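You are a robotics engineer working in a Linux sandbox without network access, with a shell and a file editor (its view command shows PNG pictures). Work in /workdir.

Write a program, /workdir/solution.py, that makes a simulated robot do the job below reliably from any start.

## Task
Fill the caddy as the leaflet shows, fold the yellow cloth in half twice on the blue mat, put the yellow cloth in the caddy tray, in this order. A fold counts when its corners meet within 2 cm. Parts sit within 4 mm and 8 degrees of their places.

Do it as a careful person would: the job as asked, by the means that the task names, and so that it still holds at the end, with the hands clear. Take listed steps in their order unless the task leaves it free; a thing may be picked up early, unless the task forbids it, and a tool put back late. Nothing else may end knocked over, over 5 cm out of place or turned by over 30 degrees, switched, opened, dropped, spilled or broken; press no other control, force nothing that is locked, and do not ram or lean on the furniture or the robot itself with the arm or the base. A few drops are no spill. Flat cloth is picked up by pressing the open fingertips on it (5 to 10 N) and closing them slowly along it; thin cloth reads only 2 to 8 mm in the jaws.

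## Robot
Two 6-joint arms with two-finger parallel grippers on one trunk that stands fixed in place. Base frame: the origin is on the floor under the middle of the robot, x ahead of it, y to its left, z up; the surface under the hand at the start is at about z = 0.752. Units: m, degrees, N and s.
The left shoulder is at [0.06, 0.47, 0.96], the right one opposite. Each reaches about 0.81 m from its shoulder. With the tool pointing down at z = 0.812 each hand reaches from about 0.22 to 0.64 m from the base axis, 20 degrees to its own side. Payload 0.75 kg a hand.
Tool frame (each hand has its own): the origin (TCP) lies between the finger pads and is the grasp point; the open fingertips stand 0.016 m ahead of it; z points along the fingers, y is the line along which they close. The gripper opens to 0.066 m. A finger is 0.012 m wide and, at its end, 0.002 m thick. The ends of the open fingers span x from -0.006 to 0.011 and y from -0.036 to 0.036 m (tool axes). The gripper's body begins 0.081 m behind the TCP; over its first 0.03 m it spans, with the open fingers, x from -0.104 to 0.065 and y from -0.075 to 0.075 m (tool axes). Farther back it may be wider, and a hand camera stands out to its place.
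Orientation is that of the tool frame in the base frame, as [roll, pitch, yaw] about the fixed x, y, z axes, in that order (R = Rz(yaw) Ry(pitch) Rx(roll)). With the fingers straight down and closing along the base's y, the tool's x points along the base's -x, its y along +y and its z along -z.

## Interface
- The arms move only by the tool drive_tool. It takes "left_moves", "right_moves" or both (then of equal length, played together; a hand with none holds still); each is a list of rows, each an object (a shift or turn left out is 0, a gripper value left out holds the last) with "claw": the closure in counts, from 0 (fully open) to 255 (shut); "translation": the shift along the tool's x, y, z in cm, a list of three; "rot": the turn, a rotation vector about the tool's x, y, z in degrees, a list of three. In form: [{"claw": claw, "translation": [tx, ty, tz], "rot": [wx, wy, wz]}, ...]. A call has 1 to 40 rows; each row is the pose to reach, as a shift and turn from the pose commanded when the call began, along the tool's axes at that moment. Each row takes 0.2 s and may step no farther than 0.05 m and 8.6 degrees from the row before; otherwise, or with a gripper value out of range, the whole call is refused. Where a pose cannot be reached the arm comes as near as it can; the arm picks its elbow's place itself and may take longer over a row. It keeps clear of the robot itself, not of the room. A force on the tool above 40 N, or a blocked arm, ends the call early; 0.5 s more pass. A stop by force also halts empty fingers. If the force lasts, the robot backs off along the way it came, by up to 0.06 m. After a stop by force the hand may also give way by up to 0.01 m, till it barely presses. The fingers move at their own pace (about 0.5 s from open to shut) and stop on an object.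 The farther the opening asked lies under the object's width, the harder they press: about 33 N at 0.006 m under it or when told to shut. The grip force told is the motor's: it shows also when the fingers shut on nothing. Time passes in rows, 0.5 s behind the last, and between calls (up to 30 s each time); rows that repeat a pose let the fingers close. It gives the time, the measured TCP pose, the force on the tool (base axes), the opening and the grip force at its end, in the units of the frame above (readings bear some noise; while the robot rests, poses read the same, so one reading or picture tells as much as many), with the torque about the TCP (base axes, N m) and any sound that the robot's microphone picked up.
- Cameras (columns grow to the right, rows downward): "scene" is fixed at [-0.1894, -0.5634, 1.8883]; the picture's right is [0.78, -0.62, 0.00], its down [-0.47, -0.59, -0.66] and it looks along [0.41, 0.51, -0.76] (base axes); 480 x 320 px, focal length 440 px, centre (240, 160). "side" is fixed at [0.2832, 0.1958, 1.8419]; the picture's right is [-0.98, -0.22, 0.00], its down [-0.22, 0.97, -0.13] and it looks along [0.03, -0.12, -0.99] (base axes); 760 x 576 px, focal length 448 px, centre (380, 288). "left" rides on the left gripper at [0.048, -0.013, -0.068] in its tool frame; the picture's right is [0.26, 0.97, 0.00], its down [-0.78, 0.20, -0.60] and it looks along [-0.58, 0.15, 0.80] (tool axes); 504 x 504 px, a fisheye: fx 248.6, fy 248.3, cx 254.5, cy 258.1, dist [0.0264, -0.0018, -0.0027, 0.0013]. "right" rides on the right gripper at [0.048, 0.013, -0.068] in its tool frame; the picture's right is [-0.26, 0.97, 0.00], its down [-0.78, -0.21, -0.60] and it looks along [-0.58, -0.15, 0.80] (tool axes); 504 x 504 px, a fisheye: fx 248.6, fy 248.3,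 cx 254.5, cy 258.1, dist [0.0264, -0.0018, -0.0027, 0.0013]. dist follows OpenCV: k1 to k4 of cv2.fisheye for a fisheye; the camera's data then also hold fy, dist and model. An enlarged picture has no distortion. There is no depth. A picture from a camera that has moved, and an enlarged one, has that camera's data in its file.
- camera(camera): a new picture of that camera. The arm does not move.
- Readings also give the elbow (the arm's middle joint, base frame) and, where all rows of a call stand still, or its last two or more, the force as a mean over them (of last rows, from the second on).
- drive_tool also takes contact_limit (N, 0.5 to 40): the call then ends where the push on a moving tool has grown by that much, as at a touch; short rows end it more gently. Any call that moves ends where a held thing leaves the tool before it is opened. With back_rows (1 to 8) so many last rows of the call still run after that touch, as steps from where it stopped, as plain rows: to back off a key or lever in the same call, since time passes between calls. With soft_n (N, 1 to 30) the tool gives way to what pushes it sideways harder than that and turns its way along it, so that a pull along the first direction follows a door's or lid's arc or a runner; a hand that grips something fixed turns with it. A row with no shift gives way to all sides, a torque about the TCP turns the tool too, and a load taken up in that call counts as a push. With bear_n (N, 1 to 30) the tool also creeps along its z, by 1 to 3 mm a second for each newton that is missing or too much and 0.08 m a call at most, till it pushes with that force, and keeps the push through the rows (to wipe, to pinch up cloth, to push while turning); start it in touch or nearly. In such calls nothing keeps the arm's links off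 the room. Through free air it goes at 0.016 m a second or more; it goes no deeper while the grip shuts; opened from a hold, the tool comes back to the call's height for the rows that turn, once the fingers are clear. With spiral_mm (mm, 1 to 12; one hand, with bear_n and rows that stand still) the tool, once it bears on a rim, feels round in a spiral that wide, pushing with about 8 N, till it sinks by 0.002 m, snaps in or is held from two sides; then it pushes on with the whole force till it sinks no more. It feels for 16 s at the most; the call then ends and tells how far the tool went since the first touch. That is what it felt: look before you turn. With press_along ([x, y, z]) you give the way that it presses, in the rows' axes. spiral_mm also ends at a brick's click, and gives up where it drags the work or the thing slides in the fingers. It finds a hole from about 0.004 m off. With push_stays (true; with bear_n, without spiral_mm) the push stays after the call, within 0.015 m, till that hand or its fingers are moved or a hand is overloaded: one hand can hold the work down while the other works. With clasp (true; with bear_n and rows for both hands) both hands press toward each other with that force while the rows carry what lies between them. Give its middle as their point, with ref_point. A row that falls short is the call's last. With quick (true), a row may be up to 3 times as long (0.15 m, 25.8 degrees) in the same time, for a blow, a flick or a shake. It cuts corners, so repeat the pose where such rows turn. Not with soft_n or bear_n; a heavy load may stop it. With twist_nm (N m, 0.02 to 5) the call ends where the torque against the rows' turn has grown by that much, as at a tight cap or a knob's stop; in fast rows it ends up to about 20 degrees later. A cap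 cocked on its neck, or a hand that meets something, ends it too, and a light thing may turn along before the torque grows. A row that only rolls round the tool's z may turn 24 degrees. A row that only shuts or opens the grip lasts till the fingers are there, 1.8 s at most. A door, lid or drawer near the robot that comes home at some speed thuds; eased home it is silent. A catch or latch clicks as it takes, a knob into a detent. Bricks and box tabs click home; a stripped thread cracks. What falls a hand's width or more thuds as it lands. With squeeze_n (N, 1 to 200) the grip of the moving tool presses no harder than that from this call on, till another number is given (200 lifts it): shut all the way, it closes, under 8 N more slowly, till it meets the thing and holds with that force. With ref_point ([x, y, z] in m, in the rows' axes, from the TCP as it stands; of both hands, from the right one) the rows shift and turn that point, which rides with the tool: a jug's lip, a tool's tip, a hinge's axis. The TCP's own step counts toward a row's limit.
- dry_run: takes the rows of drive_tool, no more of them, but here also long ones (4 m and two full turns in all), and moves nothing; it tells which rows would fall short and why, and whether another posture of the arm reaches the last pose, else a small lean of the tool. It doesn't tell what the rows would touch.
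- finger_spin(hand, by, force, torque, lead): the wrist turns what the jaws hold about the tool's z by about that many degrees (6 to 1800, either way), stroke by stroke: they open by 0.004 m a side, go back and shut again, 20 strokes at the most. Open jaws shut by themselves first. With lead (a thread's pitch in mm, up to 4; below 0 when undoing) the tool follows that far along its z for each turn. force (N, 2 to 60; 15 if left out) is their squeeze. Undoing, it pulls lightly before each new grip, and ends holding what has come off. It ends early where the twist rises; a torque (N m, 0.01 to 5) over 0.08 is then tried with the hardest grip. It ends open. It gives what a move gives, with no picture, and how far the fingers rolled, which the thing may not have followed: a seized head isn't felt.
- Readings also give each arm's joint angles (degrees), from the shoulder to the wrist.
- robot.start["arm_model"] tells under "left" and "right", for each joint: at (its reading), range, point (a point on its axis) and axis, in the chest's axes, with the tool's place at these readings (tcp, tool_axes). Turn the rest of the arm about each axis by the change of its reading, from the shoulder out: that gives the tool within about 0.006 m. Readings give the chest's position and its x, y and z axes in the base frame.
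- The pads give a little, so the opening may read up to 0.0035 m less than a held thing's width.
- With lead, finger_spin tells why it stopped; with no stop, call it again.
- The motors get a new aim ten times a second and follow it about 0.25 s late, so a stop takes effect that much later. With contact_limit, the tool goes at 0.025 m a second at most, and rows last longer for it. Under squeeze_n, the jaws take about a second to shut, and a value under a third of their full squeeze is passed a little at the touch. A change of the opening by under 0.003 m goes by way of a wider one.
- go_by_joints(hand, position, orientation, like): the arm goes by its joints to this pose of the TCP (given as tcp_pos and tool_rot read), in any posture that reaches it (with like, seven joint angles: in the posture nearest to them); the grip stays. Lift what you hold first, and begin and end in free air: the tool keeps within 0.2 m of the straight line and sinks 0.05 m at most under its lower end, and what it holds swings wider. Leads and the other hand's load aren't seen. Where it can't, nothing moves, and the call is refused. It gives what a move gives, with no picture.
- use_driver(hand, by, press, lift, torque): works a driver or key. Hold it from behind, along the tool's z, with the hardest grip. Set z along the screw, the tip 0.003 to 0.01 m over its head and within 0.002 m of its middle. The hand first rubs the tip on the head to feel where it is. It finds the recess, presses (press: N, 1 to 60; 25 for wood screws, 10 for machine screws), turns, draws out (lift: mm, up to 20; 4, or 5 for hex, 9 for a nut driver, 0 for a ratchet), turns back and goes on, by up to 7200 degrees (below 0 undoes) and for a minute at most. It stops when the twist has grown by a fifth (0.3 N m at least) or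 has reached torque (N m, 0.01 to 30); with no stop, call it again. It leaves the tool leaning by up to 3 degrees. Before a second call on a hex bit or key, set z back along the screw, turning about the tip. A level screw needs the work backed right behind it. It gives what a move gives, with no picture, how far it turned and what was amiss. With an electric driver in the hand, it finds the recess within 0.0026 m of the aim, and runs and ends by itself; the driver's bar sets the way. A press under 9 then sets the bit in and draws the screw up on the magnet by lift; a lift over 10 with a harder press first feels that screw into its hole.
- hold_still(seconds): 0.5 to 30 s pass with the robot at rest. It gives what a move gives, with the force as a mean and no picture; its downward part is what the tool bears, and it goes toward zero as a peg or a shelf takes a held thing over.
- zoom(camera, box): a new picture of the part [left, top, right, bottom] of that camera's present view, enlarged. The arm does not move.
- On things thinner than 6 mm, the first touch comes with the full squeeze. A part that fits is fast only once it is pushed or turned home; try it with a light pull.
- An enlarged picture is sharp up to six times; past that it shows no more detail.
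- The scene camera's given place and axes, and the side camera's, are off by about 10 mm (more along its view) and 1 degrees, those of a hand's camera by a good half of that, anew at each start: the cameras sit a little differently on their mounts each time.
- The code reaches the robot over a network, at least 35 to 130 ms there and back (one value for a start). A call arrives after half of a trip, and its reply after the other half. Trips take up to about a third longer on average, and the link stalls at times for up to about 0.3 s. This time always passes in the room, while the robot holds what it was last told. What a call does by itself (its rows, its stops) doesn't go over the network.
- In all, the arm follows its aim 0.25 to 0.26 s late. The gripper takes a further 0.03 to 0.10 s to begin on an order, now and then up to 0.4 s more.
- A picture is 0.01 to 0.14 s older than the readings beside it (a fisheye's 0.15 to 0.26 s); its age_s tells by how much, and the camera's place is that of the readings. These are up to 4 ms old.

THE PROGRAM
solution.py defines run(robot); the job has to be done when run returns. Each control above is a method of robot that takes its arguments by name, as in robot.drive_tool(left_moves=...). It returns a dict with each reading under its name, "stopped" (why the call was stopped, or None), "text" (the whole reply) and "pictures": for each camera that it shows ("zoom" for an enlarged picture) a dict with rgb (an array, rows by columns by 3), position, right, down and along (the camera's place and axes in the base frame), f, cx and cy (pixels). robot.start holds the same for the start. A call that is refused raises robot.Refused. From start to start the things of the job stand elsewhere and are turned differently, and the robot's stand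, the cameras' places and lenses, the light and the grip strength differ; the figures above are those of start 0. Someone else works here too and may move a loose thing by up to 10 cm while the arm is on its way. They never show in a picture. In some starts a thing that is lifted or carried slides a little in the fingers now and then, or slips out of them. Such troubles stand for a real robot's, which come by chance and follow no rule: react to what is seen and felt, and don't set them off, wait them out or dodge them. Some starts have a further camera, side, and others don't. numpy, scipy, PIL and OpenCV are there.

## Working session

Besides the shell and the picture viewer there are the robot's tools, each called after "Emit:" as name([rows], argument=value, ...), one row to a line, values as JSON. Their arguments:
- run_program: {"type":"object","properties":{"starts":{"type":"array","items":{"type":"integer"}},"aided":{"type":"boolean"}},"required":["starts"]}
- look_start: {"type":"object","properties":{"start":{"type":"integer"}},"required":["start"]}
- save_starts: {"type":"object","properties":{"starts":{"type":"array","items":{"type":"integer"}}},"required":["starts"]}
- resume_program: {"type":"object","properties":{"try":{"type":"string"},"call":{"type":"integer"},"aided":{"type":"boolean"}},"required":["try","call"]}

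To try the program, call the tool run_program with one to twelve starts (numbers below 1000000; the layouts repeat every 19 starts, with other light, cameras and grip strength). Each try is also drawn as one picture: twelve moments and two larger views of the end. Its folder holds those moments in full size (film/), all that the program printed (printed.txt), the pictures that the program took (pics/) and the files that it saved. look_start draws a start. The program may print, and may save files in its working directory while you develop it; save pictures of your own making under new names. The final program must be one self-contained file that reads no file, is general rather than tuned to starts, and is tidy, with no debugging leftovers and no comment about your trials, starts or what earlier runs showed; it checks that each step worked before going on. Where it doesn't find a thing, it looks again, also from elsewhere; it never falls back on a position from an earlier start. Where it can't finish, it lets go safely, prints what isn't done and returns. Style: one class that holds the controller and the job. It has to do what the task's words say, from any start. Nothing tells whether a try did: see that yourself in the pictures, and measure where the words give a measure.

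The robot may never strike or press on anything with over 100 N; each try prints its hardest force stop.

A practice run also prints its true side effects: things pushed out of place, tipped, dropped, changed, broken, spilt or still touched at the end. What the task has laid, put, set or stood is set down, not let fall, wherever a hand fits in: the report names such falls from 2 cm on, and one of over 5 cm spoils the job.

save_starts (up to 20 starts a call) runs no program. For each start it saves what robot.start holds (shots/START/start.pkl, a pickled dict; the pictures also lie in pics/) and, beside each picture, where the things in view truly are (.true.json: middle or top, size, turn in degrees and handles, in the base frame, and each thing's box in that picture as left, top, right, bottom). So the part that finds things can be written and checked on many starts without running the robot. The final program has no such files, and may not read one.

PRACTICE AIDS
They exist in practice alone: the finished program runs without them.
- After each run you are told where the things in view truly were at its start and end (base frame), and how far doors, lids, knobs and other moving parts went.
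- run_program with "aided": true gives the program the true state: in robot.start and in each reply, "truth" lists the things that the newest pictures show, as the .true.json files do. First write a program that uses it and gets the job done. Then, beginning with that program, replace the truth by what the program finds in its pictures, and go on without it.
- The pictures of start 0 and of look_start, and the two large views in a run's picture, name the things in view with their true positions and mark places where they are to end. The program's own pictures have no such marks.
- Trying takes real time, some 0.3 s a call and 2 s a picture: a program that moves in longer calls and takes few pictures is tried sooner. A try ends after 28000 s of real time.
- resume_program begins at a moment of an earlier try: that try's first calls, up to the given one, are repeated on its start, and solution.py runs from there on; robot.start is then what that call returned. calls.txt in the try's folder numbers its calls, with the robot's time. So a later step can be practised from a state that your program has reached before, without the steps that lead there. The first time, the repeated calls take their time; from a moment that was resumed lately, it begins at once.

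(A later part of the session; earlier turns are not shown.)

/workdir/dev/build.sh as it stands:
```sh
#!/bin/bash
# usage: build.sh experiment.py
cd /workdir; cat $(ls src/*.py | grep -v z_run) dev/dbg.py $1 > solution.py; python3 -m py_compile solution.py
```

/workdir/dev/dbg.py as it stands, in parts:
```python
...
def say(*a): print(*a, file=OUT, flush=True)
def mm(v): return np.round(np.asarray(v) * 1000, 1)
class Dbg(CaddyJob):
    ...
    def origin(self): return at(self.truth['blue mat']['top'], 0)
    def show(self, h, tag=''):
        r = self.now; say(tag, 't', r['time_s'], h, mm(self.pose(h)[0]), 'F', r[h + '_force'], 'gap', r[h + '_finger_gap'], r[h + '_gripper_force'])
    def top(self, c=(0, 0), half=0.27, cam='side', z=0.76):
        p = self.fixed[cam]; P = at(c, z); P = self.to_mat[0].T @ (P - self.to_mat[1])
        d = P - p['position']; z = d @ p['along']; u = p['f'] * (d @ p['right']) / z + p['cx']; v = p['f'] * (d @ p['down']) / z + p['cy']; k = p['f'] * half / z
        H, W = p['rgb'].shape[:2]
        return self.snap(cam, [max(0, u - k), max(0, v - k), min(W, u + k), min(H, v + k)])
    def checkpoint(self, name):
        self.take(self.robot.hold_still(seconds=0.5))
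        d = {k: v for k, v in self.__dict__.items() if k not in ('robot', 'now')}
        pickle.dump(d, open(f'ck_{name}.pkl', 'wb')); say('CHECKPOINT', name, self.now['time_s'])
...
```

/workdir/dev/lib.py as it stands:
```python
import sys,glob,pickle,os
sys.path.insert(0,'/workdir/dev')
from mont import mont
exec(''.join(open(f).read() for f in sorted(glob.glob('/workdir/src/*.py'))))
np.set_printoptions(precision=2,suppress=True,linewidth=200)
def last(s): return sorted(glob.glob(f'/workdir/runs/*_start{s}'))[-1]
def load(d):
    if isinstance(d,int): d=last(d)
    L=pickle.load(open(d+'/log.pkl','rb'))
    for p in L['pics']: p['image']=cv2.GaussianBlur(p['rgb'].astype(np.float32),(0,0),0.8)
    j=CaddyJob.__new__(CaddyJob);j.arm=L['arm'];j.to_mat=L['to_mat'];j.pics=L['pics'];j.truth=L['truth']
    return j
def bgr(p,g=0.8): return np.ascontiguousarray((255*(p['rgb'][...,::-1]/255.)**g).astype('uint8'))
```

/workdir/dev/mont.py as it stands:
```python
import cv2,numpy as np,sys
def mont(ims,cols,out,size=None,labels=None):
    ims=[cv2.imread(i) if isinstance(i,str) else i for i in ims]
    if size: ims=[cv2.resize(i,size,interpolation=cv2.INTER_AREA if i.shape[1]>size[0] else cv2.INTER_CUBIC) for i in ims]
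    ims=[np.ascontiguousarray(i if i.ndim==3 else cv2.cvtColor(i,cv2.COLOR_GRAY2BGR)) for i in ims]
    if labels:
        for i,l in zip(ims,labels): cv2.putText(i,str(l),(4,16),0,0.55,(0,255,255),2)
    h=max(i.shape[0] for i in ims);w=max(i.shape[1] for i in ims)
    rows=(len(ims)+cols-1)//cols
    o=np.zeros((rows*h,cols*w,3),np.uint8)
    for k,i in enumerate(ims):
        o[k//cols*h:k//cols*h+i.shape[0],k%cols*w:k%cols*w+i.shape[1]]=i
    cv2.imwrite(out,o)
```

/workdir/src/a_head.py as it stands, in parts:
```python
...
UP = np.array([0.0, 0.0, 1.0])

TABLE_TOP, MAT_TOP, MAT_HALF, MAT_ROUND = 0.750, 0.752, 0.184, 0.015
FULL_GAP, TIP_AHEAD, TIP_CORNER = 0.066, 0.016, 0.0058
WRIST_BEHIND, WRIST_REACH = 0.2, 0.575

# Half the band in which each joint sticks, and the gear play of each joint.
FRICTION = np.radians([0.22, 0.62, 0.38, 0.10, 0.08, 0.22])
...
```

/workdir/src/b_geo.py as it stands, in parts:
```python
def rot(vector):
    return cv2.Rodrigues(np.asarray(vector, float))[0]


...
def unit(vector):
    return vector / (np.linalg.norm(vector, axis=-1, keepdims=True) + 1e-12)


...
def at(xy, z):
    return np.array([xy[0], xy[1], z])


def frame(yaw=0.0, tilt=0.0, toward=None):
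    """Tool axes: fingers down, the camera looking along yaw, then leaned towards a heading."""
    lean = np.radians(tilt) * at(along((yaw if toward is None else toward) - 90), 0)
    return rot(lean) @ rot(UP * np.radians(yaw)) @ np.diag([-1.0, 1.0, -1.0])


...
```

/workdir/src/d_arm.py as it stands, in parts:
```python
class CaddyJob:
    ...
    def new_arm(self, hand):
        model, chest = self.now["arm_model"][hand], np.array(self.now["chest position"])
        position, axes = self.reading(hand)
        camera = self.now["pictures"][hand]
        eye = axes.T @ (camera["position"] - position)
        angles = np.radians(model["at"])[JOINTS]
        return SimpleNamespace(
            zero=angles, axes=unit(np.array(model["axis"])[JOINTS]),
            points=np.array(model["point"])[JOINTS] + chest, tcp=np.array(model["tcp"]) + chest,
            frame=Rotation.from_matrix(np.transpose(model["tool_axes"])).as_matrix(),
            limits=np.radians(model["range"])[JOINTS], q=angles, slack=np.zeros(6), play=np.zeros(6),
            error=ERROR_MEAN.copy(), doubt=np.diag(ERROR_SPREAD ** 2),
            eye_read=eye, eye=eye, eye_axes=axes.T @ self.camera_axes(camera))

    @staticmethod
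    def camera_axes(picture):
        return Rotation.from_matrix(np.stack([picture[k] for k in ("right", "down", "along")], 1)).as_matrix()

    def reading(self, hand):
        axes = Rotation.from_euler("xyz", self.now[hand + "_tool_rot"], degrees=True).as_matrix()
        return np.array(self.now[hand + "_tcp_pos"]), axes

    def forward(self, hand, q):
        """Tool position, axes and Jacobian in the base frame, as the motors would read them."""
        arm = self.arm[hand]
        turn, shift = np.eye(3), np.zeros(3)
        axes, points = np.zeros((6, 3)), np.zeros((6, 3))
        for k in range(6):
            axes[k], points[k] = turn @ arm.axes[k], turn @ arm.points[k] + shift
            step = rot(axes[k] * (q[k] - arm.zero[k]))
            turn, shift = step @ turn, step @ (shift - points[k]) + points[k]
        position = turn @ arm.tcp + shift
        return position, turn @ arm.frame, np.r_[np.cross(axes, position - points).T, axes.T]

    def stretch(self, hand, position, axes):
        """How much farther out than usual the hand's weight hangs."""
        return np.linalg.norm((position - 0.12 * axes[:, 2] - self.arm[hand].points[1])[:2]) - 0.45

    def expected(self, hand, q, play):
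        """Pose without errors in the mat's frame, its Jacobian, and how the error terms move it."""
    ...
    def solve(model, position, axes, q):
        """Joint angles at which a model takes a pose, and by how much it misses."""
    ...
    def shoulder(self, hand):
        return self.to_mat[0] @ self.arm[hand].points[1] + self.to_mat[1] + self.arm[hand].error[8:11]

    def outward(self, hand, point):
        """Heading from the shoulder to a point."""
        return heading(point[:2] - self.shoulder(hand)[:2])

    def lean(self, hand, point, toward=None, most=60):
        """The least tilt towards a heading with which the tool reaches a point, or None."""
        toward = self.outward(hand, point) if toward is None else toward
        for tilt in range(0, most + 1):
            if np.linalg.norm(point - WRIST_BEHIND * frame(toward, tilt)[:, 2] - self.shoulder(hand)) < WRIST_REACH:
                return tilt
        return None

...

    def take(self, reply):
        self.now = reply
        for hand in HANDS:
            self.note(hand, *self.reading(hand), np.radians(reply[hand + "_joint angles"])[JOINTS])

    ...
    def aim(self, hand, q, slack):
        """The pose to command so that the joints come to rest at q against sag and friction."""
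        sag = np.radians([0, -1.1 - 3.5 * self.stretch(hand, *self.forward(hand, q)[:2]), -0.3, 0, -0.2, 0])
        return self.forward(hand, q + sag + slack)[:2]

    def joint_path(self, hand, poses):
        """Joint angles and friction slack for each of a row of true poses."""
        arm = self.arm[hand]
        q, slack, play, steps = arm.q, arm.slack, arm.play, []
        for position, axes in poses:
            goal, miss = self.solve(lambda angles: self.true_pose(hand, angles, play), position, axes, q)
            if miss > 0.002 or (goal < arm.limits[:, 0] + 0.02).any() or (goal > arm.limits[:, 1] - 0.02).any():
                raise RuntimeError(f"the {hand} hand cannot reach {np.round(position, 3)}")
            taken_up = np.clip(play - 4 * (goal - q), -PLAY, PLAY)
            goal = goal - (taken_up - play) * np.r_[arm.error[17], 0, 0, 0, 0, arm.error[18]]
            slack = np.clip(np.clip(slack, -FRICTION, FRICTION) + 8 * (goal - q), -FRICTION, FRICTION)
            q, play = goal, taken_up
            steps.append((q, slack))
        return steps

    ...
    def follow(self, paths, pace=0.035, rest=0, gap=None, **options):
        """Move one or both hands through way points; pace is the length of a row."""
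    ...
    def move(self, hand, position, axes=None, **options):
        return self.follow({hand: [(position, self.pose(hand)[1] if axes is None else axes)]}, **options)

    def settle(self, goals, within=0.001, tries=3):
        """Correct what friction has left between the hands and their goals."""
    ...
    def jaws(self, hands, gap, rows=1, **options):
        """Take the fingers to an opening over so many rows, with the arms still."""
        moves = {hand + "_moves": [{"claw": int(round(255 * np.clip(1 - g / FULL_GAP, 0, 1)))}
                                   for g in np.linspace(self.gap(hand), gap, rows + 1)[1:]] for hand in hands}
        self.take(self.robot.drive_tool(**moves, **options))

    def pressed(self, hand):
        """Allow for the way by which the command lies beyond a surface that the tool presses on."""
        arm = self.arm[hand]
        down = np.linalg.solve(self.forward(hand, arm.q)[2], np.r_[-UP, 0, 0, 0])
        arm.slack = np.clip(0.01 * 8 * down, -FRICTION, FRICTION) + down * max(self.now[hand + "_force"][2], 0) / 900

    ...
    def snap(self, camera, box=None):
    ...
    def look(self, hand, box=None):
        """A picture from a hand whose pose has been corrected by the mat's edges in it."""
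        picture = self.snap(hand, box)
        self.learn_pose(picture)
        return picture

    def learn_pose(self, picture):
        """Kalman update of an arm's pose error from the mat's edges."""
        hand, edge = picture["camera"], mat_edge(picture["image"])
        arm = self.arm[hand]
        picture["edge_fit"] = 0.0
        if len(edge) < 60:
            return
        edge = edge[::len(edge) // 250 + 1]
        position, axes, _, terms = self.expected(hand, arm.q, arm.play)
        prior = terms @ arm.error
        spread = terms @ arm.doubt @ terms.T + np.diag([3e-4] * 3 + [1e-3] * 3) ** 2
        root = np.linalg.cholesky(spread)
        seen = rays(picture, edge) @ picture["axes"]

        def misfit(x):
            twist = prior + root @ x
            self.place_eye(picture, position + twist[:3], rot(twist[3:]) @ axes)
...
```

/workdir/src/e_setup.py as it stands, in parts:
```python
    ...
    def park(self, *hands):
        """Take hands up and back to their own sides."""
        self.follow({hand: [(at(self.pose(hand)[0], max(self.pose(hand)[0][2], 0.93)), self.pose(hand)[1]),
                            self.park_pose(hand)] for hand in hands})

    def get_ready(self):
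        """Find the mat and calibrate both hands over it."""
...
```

```bash
cd /workdir; python3 - <<'E'
import re
s=open('src/a_head.py').read()
i=s.index('# Half the band')
s=s[:i].replace('0.184, 0.015','0.184, 0.0155')+'''# Half the band in which each joint sticks.
FRICTION = np.radians([0.22, 0.62, 0.38, 0.10, 0.08, 0.22])

# Prior of an arm's pose error: joint zeros, base shift and tilt, tool shift and tilt, outward shift.
ERROR_MEAN = np.r_[np.zeros(8), -0.002, np.zeros(4), -0.002, 0, 0, -0.0023]
ERROR_SPREAD = np.r_[np.radians([3, 0.3, 0.7, 2.2, 1.3, 2.2]), 0.025, 0.025, 0.003, np.radians([0.3, 0.3]),
                     0.002, 0.002, 0.0012, np.radians([0.4, 0.4]), 0.0008]

'''
open('src/a_head.py','w').write(s)
s=open('src/d_arm.py').read()
def cut(s,a,b,new):
    i=s.index(a);k=s.index(b,i);return s[:i]+new+s[k:]
s=s.replace(', play=np.zeros(6),',',')
s=cut(s,'    def stretch(','    @staticmethod\n    def solve','''    def expected(self, hand, q):
        """Pose without errors in the mat's frame, its Jacobian, and how the error terms move it."""
        position, axes, jacobian = self.forward(hand, q)
        turn, shift = self.to_mat
        lever, axes, none = turn @ (position - self.arm[hand].points[1]), turn @ axes, np.zeros((3, 3))
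        jacobian = np.r_[turn @ jacobian[:3], turn @ jacobian[3:]]
        terms = np.c_[jacobian, np.r_[np.eye(3), none], np.r_[np.cross(np.eye(3), lever).T, np.eye(3)][:, :2],
                      np.r_[axes, none], np.r_[none, axes][:, :2],
                      np.r_[unit((lever - WRIST_BEHIND * axes[:, 2])[:2]), np.zeros(4)]]
        return turn @ position + shift, axes, jacobian, terms

    def true_pose(self, hand, q):
        position, axes, jacobian, terms = self.expected(hand, q)
        twist = terms @ self.arm[hand].error
        return position + twist[:3], rot(twist[3:]) @ axes, jacobian

    def pose(self, hand):
        """Best knowledge of where the tool truly is."""
        return self.true_pose(hand, self.arm[hand].q)[:2]

''')
s=s.replace('error[8:11]','error[6:9]')
s=cut(s,'        arm = self.arm[hand]\n        q = self.solve(lambda angles: self.forward','    def take','''        self.arm[hand].q = self.solve(lambda q: self.forward(hand, q), position, axes, guess)[0]

''')
s=cut(s,'        sag = np','        return self.forward(hand, q + sag','''        position, axes, _ = self.forward(hand, q)
        stretch = np.linalg.norm((position - 0.12 * axes[:, 2] - self.arm[hand].points[1])[:2]) - 0.45
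        sag = np.radians([0, -1.1 - 3.5 * stretch, -0.3, 0, -0.2, 0])
''')
s=s.replace('q, slack, play, steps = arm.q, arm.slack, arm.play, []','q, slack, steps = arm.q, arm.slack, []').replace('self.true_pose(hand, angles, play)','self.true_pose(hand, angles)')
s=cut(s,'            taken_up =','            slack = np.clip(np.clip','')
s=s.replace('q, play = goal, taken_up','q = goal').replace('self.expected(hand, arm.q, arm.play)','self.expected(hand, arm.q)')
open('src/d_arm.py','w').write(s)
s=open('dev/dbg.py').read()
s=re.sub(r".*p\['play'\].*\n","",s);open('dev/dbg.py','w').write(s)
E
cat > dev/e6.py <<'E'
def cl(j):
    j.top((0.05,0.1),0.33)
    c=j.truth['yellow cloth'];C=np.array(c['own_corners'])-j.origin();say('cloth',mm(C).round().astype(int).tolist(),c['lies_open'],c['top_z']);return C
def pinch(j,h,xy,yaw,gap=0.04,z=MAT_TOP,force=7):
    p=at(xy,z+TIP_AHEAD);tilt=j.lean(h,p,yaw);R=frame(yaw,tilt);p=at(xy,z)-R[:,2]*TIP_AHEAD
    j.follow({h:[(at(j.pose(h)[0],max(j.pose(h)[0][2],0.87)),j.pose(h)[1]),(p+UP*.09,R),(p+UP*.015,R)]},gap=gap,rest=1);j.settle({h:(p+UP*.015,R)},0.002)
    j.move(h,p-UP*0.02,R,pace=0.004,contact_limit=5);j.show(h,'touch');say('tip z',mm(j.pose(h)[0]+j.pose(h)[1][:,2]*TIP_AHEAD),tilt)
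    j.jaws([h],0,rows=10,bear_n=force);j.jaws([h],0,rows=2);j.show(h,'shut');j.pressed(h)
    return p,R
def experiment(j):
    j.get_ready();h='left'
    for p,yaw in(([-.12,.26,1.0],-60),([0.02,.3,1.0],-90),([-.05,.2,1.05],0)):
        j.move(h,np.array(p),frame(yaw),rest=2);j.look(h)
    j.park(h);C=cl(j);j.checkpoint('ready')
    c=C[2];m=C.mean(0);g=c[:2]+unit(m[:2]-c[:2])*0.02
    p,R=pinch(j,h,g,j.outward(h,g),z=TABLE_TOP);j.snap(h)
    j.move(h,p+UP*0.03,R,rest=1);j.show(h,'up');j.snap(h);cl(j)
    j.move(h,p+UP*0.15+[-.03,0,0],R,rest=1);j.show(h,'up');j.top((0.05,0.2),0.33,'scene',.9)
    j.move(h,np.array([0,0.1,1.12]),frame(-40,25),rest=5);j.show(h,'up');j.top((0,0.1),0.3,'scene',.95);cl(j)
    j.move(h,np.array([0.1,0.1,0.85]),frame(-40,25));j.move(h,np.array([0.0,-0.05,0.79]),frame(-50,35),rest=2);j.show(h,'drag');j.top((0,0.1),0.3,'scene');
    j.jaws([h],0.03,2);j.park(h);cl(j)
E
dev/build.sh dev/e6.py
```

```text
(no output)
```

Emit:
run_program(starts=[3], aided=true)

```text
start 3: the program ran to its end; ended at 56 s after 37 calls; force stops 0; side effects: none; picture: runs/009_start3/film.png
truly, at the start (base frame, m): screen mist bottle middle [0.319, 0.275, 0.806], turned 108.0 degrees; dusting brush middle [0.279, 0.461, 0.796], turned -12.0 degrees; swab box middle [0.307, 0.341, 0.79], turned 126.0 degrees; lens pen middle [0.364, 0.424, 0.796], turned -70.0 degrees; dropper bottle middle [0.374, 0.321, 0.793], turned -69.0 degrees; yellow cloth middle [0.585, 0.385, 0.767], its own corners [[0.476, 0.425, 0.757], [0.505, 0.346, 0.751], [0.647, 0.308, 0.751], [0.627, 0.471, 0.769]], 32% lying open; blue mat top [0.47, 0.04, 0.752], turned -90.0 degrees; caddy tray top [0.405, -0.27, 0.754], turned -90.0 degrees; cleaning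 caddy middle [0.433, -0.27, 0.767], turned -90.0 degrees
truly, at the end (base frame, m): screen mist bottle middle [0.319, 0.275, 0.806], turned 108.0 degrees; dusting brush middle [0.279, 0.461, 0.796], turned -12.0 degrees; swab box middle [0.307, 0.341, 0.79], turned 126.0 degrees; lens pen middle [0.364, 0.424, 0.796], turned -70.0 degrees; dropper bottle middle [0.374, 0.321, 0.793], turned -69.0 degrees; yellow cloth middle [0.523, 0.103, 0.768], its own corners [[0.55, 0.216, 0.754], [0.457, 0.205, 0.758], [0.487, -0.037, 0.773], [0.552, 0.1, 0.753]], 34% lying open; blue mat top [0.47, 0.04, 0.752], turned -90.0 degrees; caddy tray top [0.405, -0.27, 0.754], turned -90.0 degrees; cleaning caddy middle [0.433, -0.27, 0.767], turned -90.0 degrees
```

```bash
cd /workdir; cat > dev/v.py <<'E'
from lib import *
a=sys.argv[1];d=last(int(a)) if a.isdigit() else a
j=load(d);I=eval(sys.argv[2]) if len(sys.argv)>2 else range(len(j.pics));I=[i%len(j.pics) for i in I if i<len(j.pics)]
S=int(sys.argv[3]) if len(sys.argv)>3 else 400
def fit(im):
    k=S/max(im.shape[:2]);return cv2.resize(im,None,fx=k,fy=k,interpolation=cv2.INTER_AREA)
mont([fit(bgr(j.pics[i])) for i in I],min(len(I),1600//S),'v/a.png',labels=[f"{i} {j.pics[i]['t']}" for i in I])
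E
cat $(ls -d runs/*_start3 | tail -1)/out.txt; python3 dev/v.py 3 "range(7,20)"
```

```text
   look 2 right fit 1.00 sur 1.2 d [10.2 -2.2  0.7] [-0.25  0.23  2.63]
   look 4 left fit 1.00 sur 0.9 d [11.1 -5.7  0.1] [ 0.98 -0.52 -1.58]
   look 5 left fit 0.92 sur 2.5 d [-0.6  2.3 -0.1] [ 1.15  0.41 -0.15]
   look 6 left fit 0.92 sur 1.6 d [0.2 1.5 0.2] [ 0.06 -0.01 -0.02]
   look 7 left fit 0.99 sur 1.3 d [-0.8  0.5 -0.1] [-0.    0.02  0.02]
cloth [[6, 385, 757], [35, 306, 751], [177, 268, 751], [157, 431, 769]] 0.32 0.812
CHECKPOINT ready 27.5
   stopped 33.2 stopped in row 8 (left hand): the force on the tool changed by as much as was asked; the c
touch t 33.2 left [163.1 280.2 767.7] F [0.5, -0.3, 2.7] gap 0.04 0.0
tip z [164.3 279.8 751.8] 4
shut t 37.3 left [170.4 277.6 767.1] F [-3.3, 1.6, 8.9] gap 0.0037 29.2
up t 38.7 left [157.5 283.  792.1] F [6.7, -0.6, -1.7] gap 0.0037 29.4
cloth [[5, 385, 757], [34, 305, 751], [175, 279, 785], [223, 452, 751]] 0.32 0.822
up t 40.8 left [132.7 284.3 915.9] F [0.1, 0.3, -2.1] gap 0.0037 29.1
up t 44.6 left [  -1.2   98.  1117.2] F [0.9, 0.4, -1.9] gap 0.0037 29.1
cloth [[34, 146, 789], [-58, 140, 884], [12, 84, 1117], [66, 82, 925]] 0.12 1.131
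drag t 50.0 left [  4.2 -50.1 788.7] F [-1.8, 2.9, -0.2] gap 0.0037 29.2
cloth [[80, 176, 754], [-13, 165, 758], [17, -77, 773], [82, 60, 753]] 0.34 0.807
```

View /workdir/v/a.png

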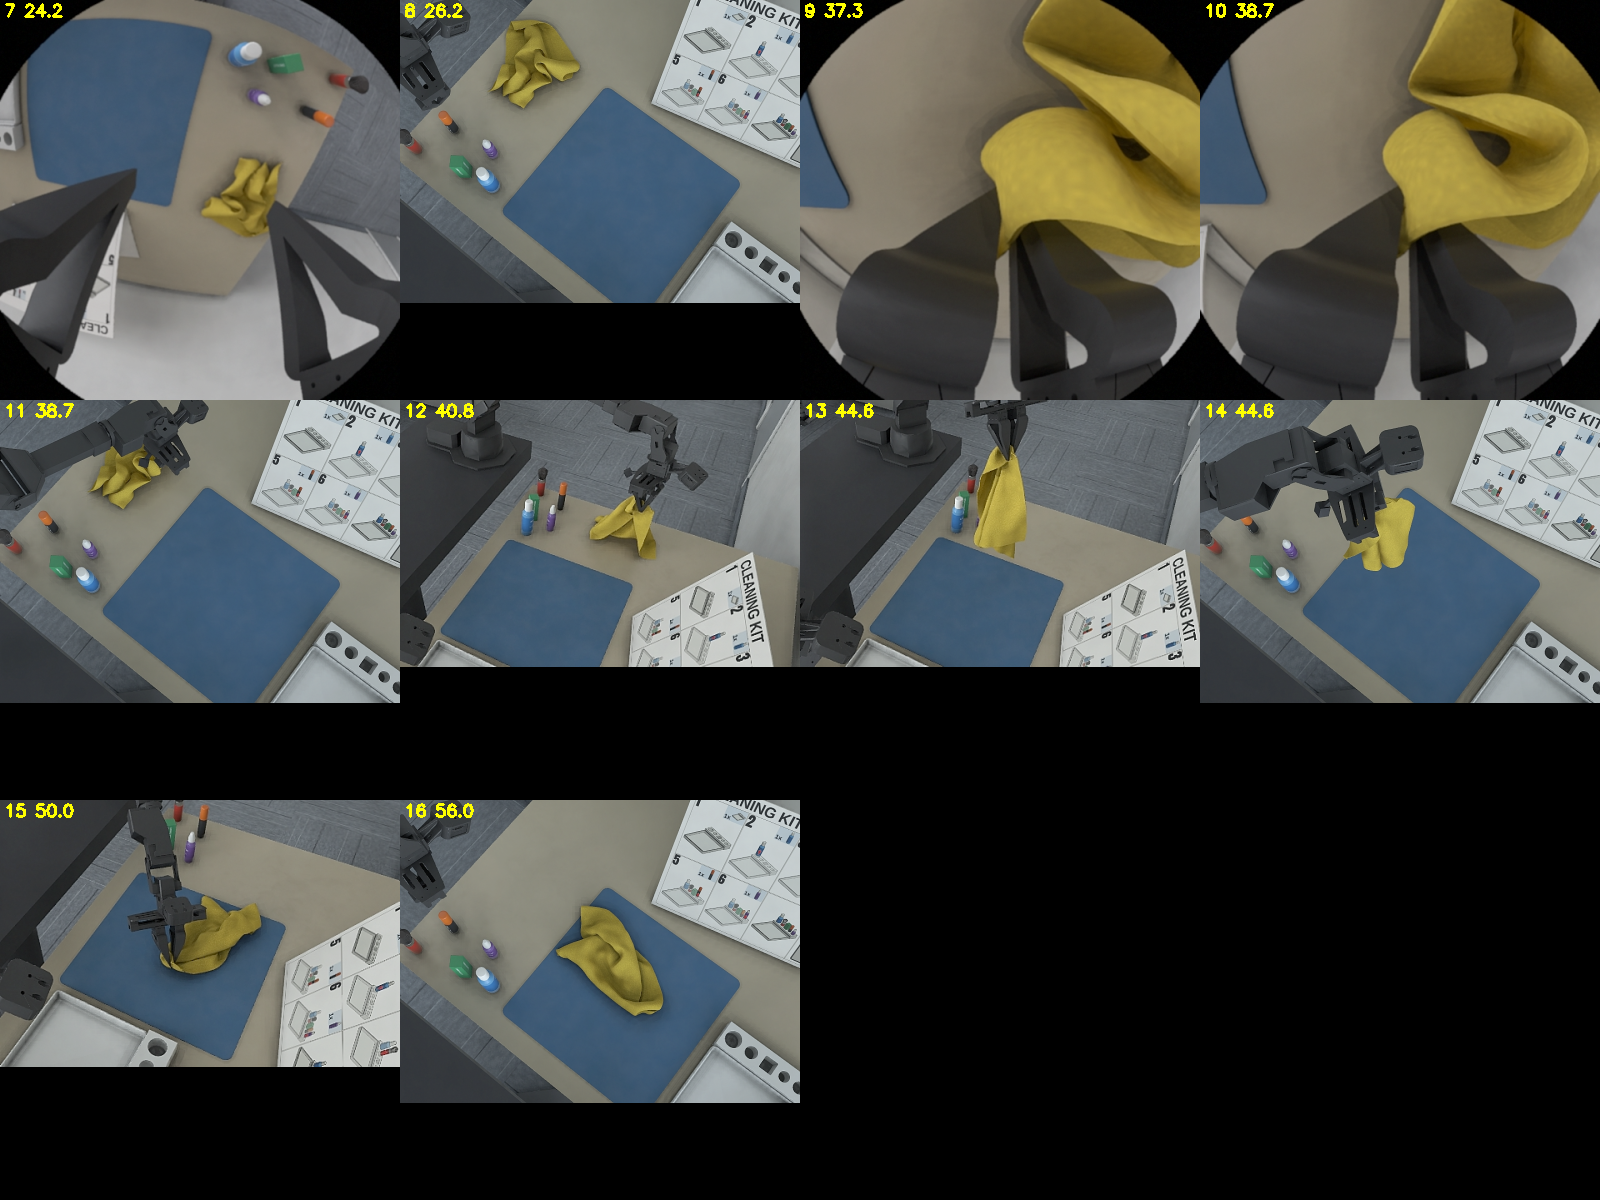

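```bash
cd /workdir && ls -la . src dev runs && wc -l src/* dev/*
```

```text
.:
total 72
drwxr-xr-x 10 agent agent  4096 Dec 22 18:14 .
drwxr-xr-x 22 root  root   4096 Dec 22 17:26 ..
drwxr-xr-x  2 agent agent  4096 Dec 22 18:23 __pycache__
drwxr-xr-x  2 agent agent  4096 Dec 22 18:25 dev
drwxr-xr-x  2 agent agent  4096 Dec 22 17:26 pics
drwxr-xr-x 16 agent agent  4096 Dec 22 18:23 runs
drwxr-xr-x 42 agent agent  4096 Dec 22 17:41 shots
-rw-r--r--  1 agent agent 27981 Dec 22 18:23 solution.py
drwxr-xr-x  2 agent agent  4096 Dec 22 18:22 src
drwxr-xr-x  3 agent agent  4096 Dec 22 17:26 start0
drwxr-xr-x  2 agent agent  4096 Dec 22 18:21 v

dev:
total 92
drwxr-xr-x  2 agent agent 4096 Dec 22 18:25 .
drwxr-xr-x 10 agent agent 4096 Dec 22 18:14 ..
-rw-r--r--  1 agent agent 1424 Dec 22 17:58 a1.py
-rw-r--r--  1 agent agent 3283 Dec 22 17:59 a2.py
-rw-r--r--  1 agent agent 1988 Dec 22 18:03 a3.py
-rw-r--r--  1 agent agent 2272 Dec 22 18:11 a4.py
-rw-r--r--  1 agent agent  977 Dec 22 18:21 a5.py
-rw-r--r--  1 agent agent 2584 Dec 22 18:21 a6.py
-rwxr-xr-x  1 agent agent  155 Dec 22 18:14 build.sh
-rw-r--r--  1 agent agent 2775 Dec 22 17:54 core0.py
-rw-r--r--  1 agent agent 2688 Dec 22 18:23 dbg.py
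-rw-r--r--  1 agent agent 1038 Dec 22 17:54 e1.py
-rw-r--r--  1 agent agent  937 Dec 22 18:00 e2.py
-rw-r--r--  1 agent agent 1351 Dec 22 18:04 e3.py
-rw-r--r--  1 agent agent 1471 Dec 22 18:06 e4.py
-rw-r--r--  1 agent agent 1056 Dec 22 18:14 e5.py
-rw-r--r--  1 agent agent 1527 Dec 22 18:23 e6.py
-rw-r--r--  1 agent agent 2860 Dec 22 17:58 geo.py
-rw-r--r--  1 agent agent  973 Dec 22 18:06 kin.py
-rw-r--r--  1 agent agent  691 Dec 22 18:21 lib.py
-rw-r--r--  1 agent agent  731 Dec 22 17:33 mont.py
-rw-r--r--  1 agent agent  502 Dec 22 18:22 t.py
-rw-r--r--  1 agent agent  453 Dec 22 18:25 v.py

runs:
total 64
drwxr-xr-x 16 agent agent 4096 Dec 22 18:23 .
drwxr-xr-x 10 agent agent 4096 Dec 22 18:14 ..
drwxr-xr-x  4 agent agent 4096 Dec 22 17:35 002_start0
drwxr-xr-x  4 agent agent 4096 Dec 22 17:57 004_start12
drwxr-xr-x  4 agent agent 4096 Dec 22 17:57 004_start16
drwxr-xr-x  4 agent agent 4096 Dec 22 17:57 004_start3
drwxr-xr-x  4 agent agent 4096 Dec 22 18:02 005_start12
drwxr-xr-x  4 agent agent 4096 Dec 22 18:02 005_start16
drwxr-xr-x  4 agent agent 4096 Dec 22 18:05 006_start12
drwxr-xr-x  4 agent agent 4096 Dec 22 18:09 007_start12
drwxr-xr-x  4 agent agent 4096 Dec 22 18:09 007_start16
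drwxr-xr-x  4 agent agent 4096 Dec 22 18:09 007_start3
drwxr-xr-x  4 agent agent 4096 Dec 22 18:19 008_start25
drwxr-xr-x  4 agent agent 4096 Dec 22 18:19 008_start3
drwxr-xr-x  4 agent agent 4096 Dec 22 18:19 008_start9
drwxr-xr-x  4 agent agent 4096 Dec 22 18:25 009_start3

src:
total 40
drwxr-xr-x  2 agent agent  4096 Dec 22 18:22 .
drwxr-xr-x 10 agent agent  4096 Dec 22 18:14 ..
-rw-r--r--  1 agent agent  1301 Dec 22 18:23 a_head.py
-rw-r--r--  1 agent agent  5206 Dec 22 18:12 b_geo.py
-rw-r--r--  1 agent agent 14953 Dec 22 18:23 d_arm.py
-rw-r--r--  1 agent agent  2306 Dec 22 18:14 e_setup.py
   31 src/a_head.py
  133 src/b_geo.py
  295 src/d_arm.py
   49 src/e_setup.py
   25 dev/a1.py
   51 dev/a2.py
   29 dev/a3.py
   34 dev/a4.py
   17 dev/a5.py
   36 dev/a6.py
    3 dev/build.sh
   47 dev/core0.py
   44 dev/dbg.py
   17 dev/e1.py
   18 dev/e2.py
   29 dev/e3.py
   23 dev/e4.py
   11 dev/e5.py
   21 dev/e6.py
   51 dev/geo.py
   22 dev/kin.py
   13 dev/lib.py
   13 dev/mont.py
    8 dev/t.py
    7 dev/v.py
 1027 total
```

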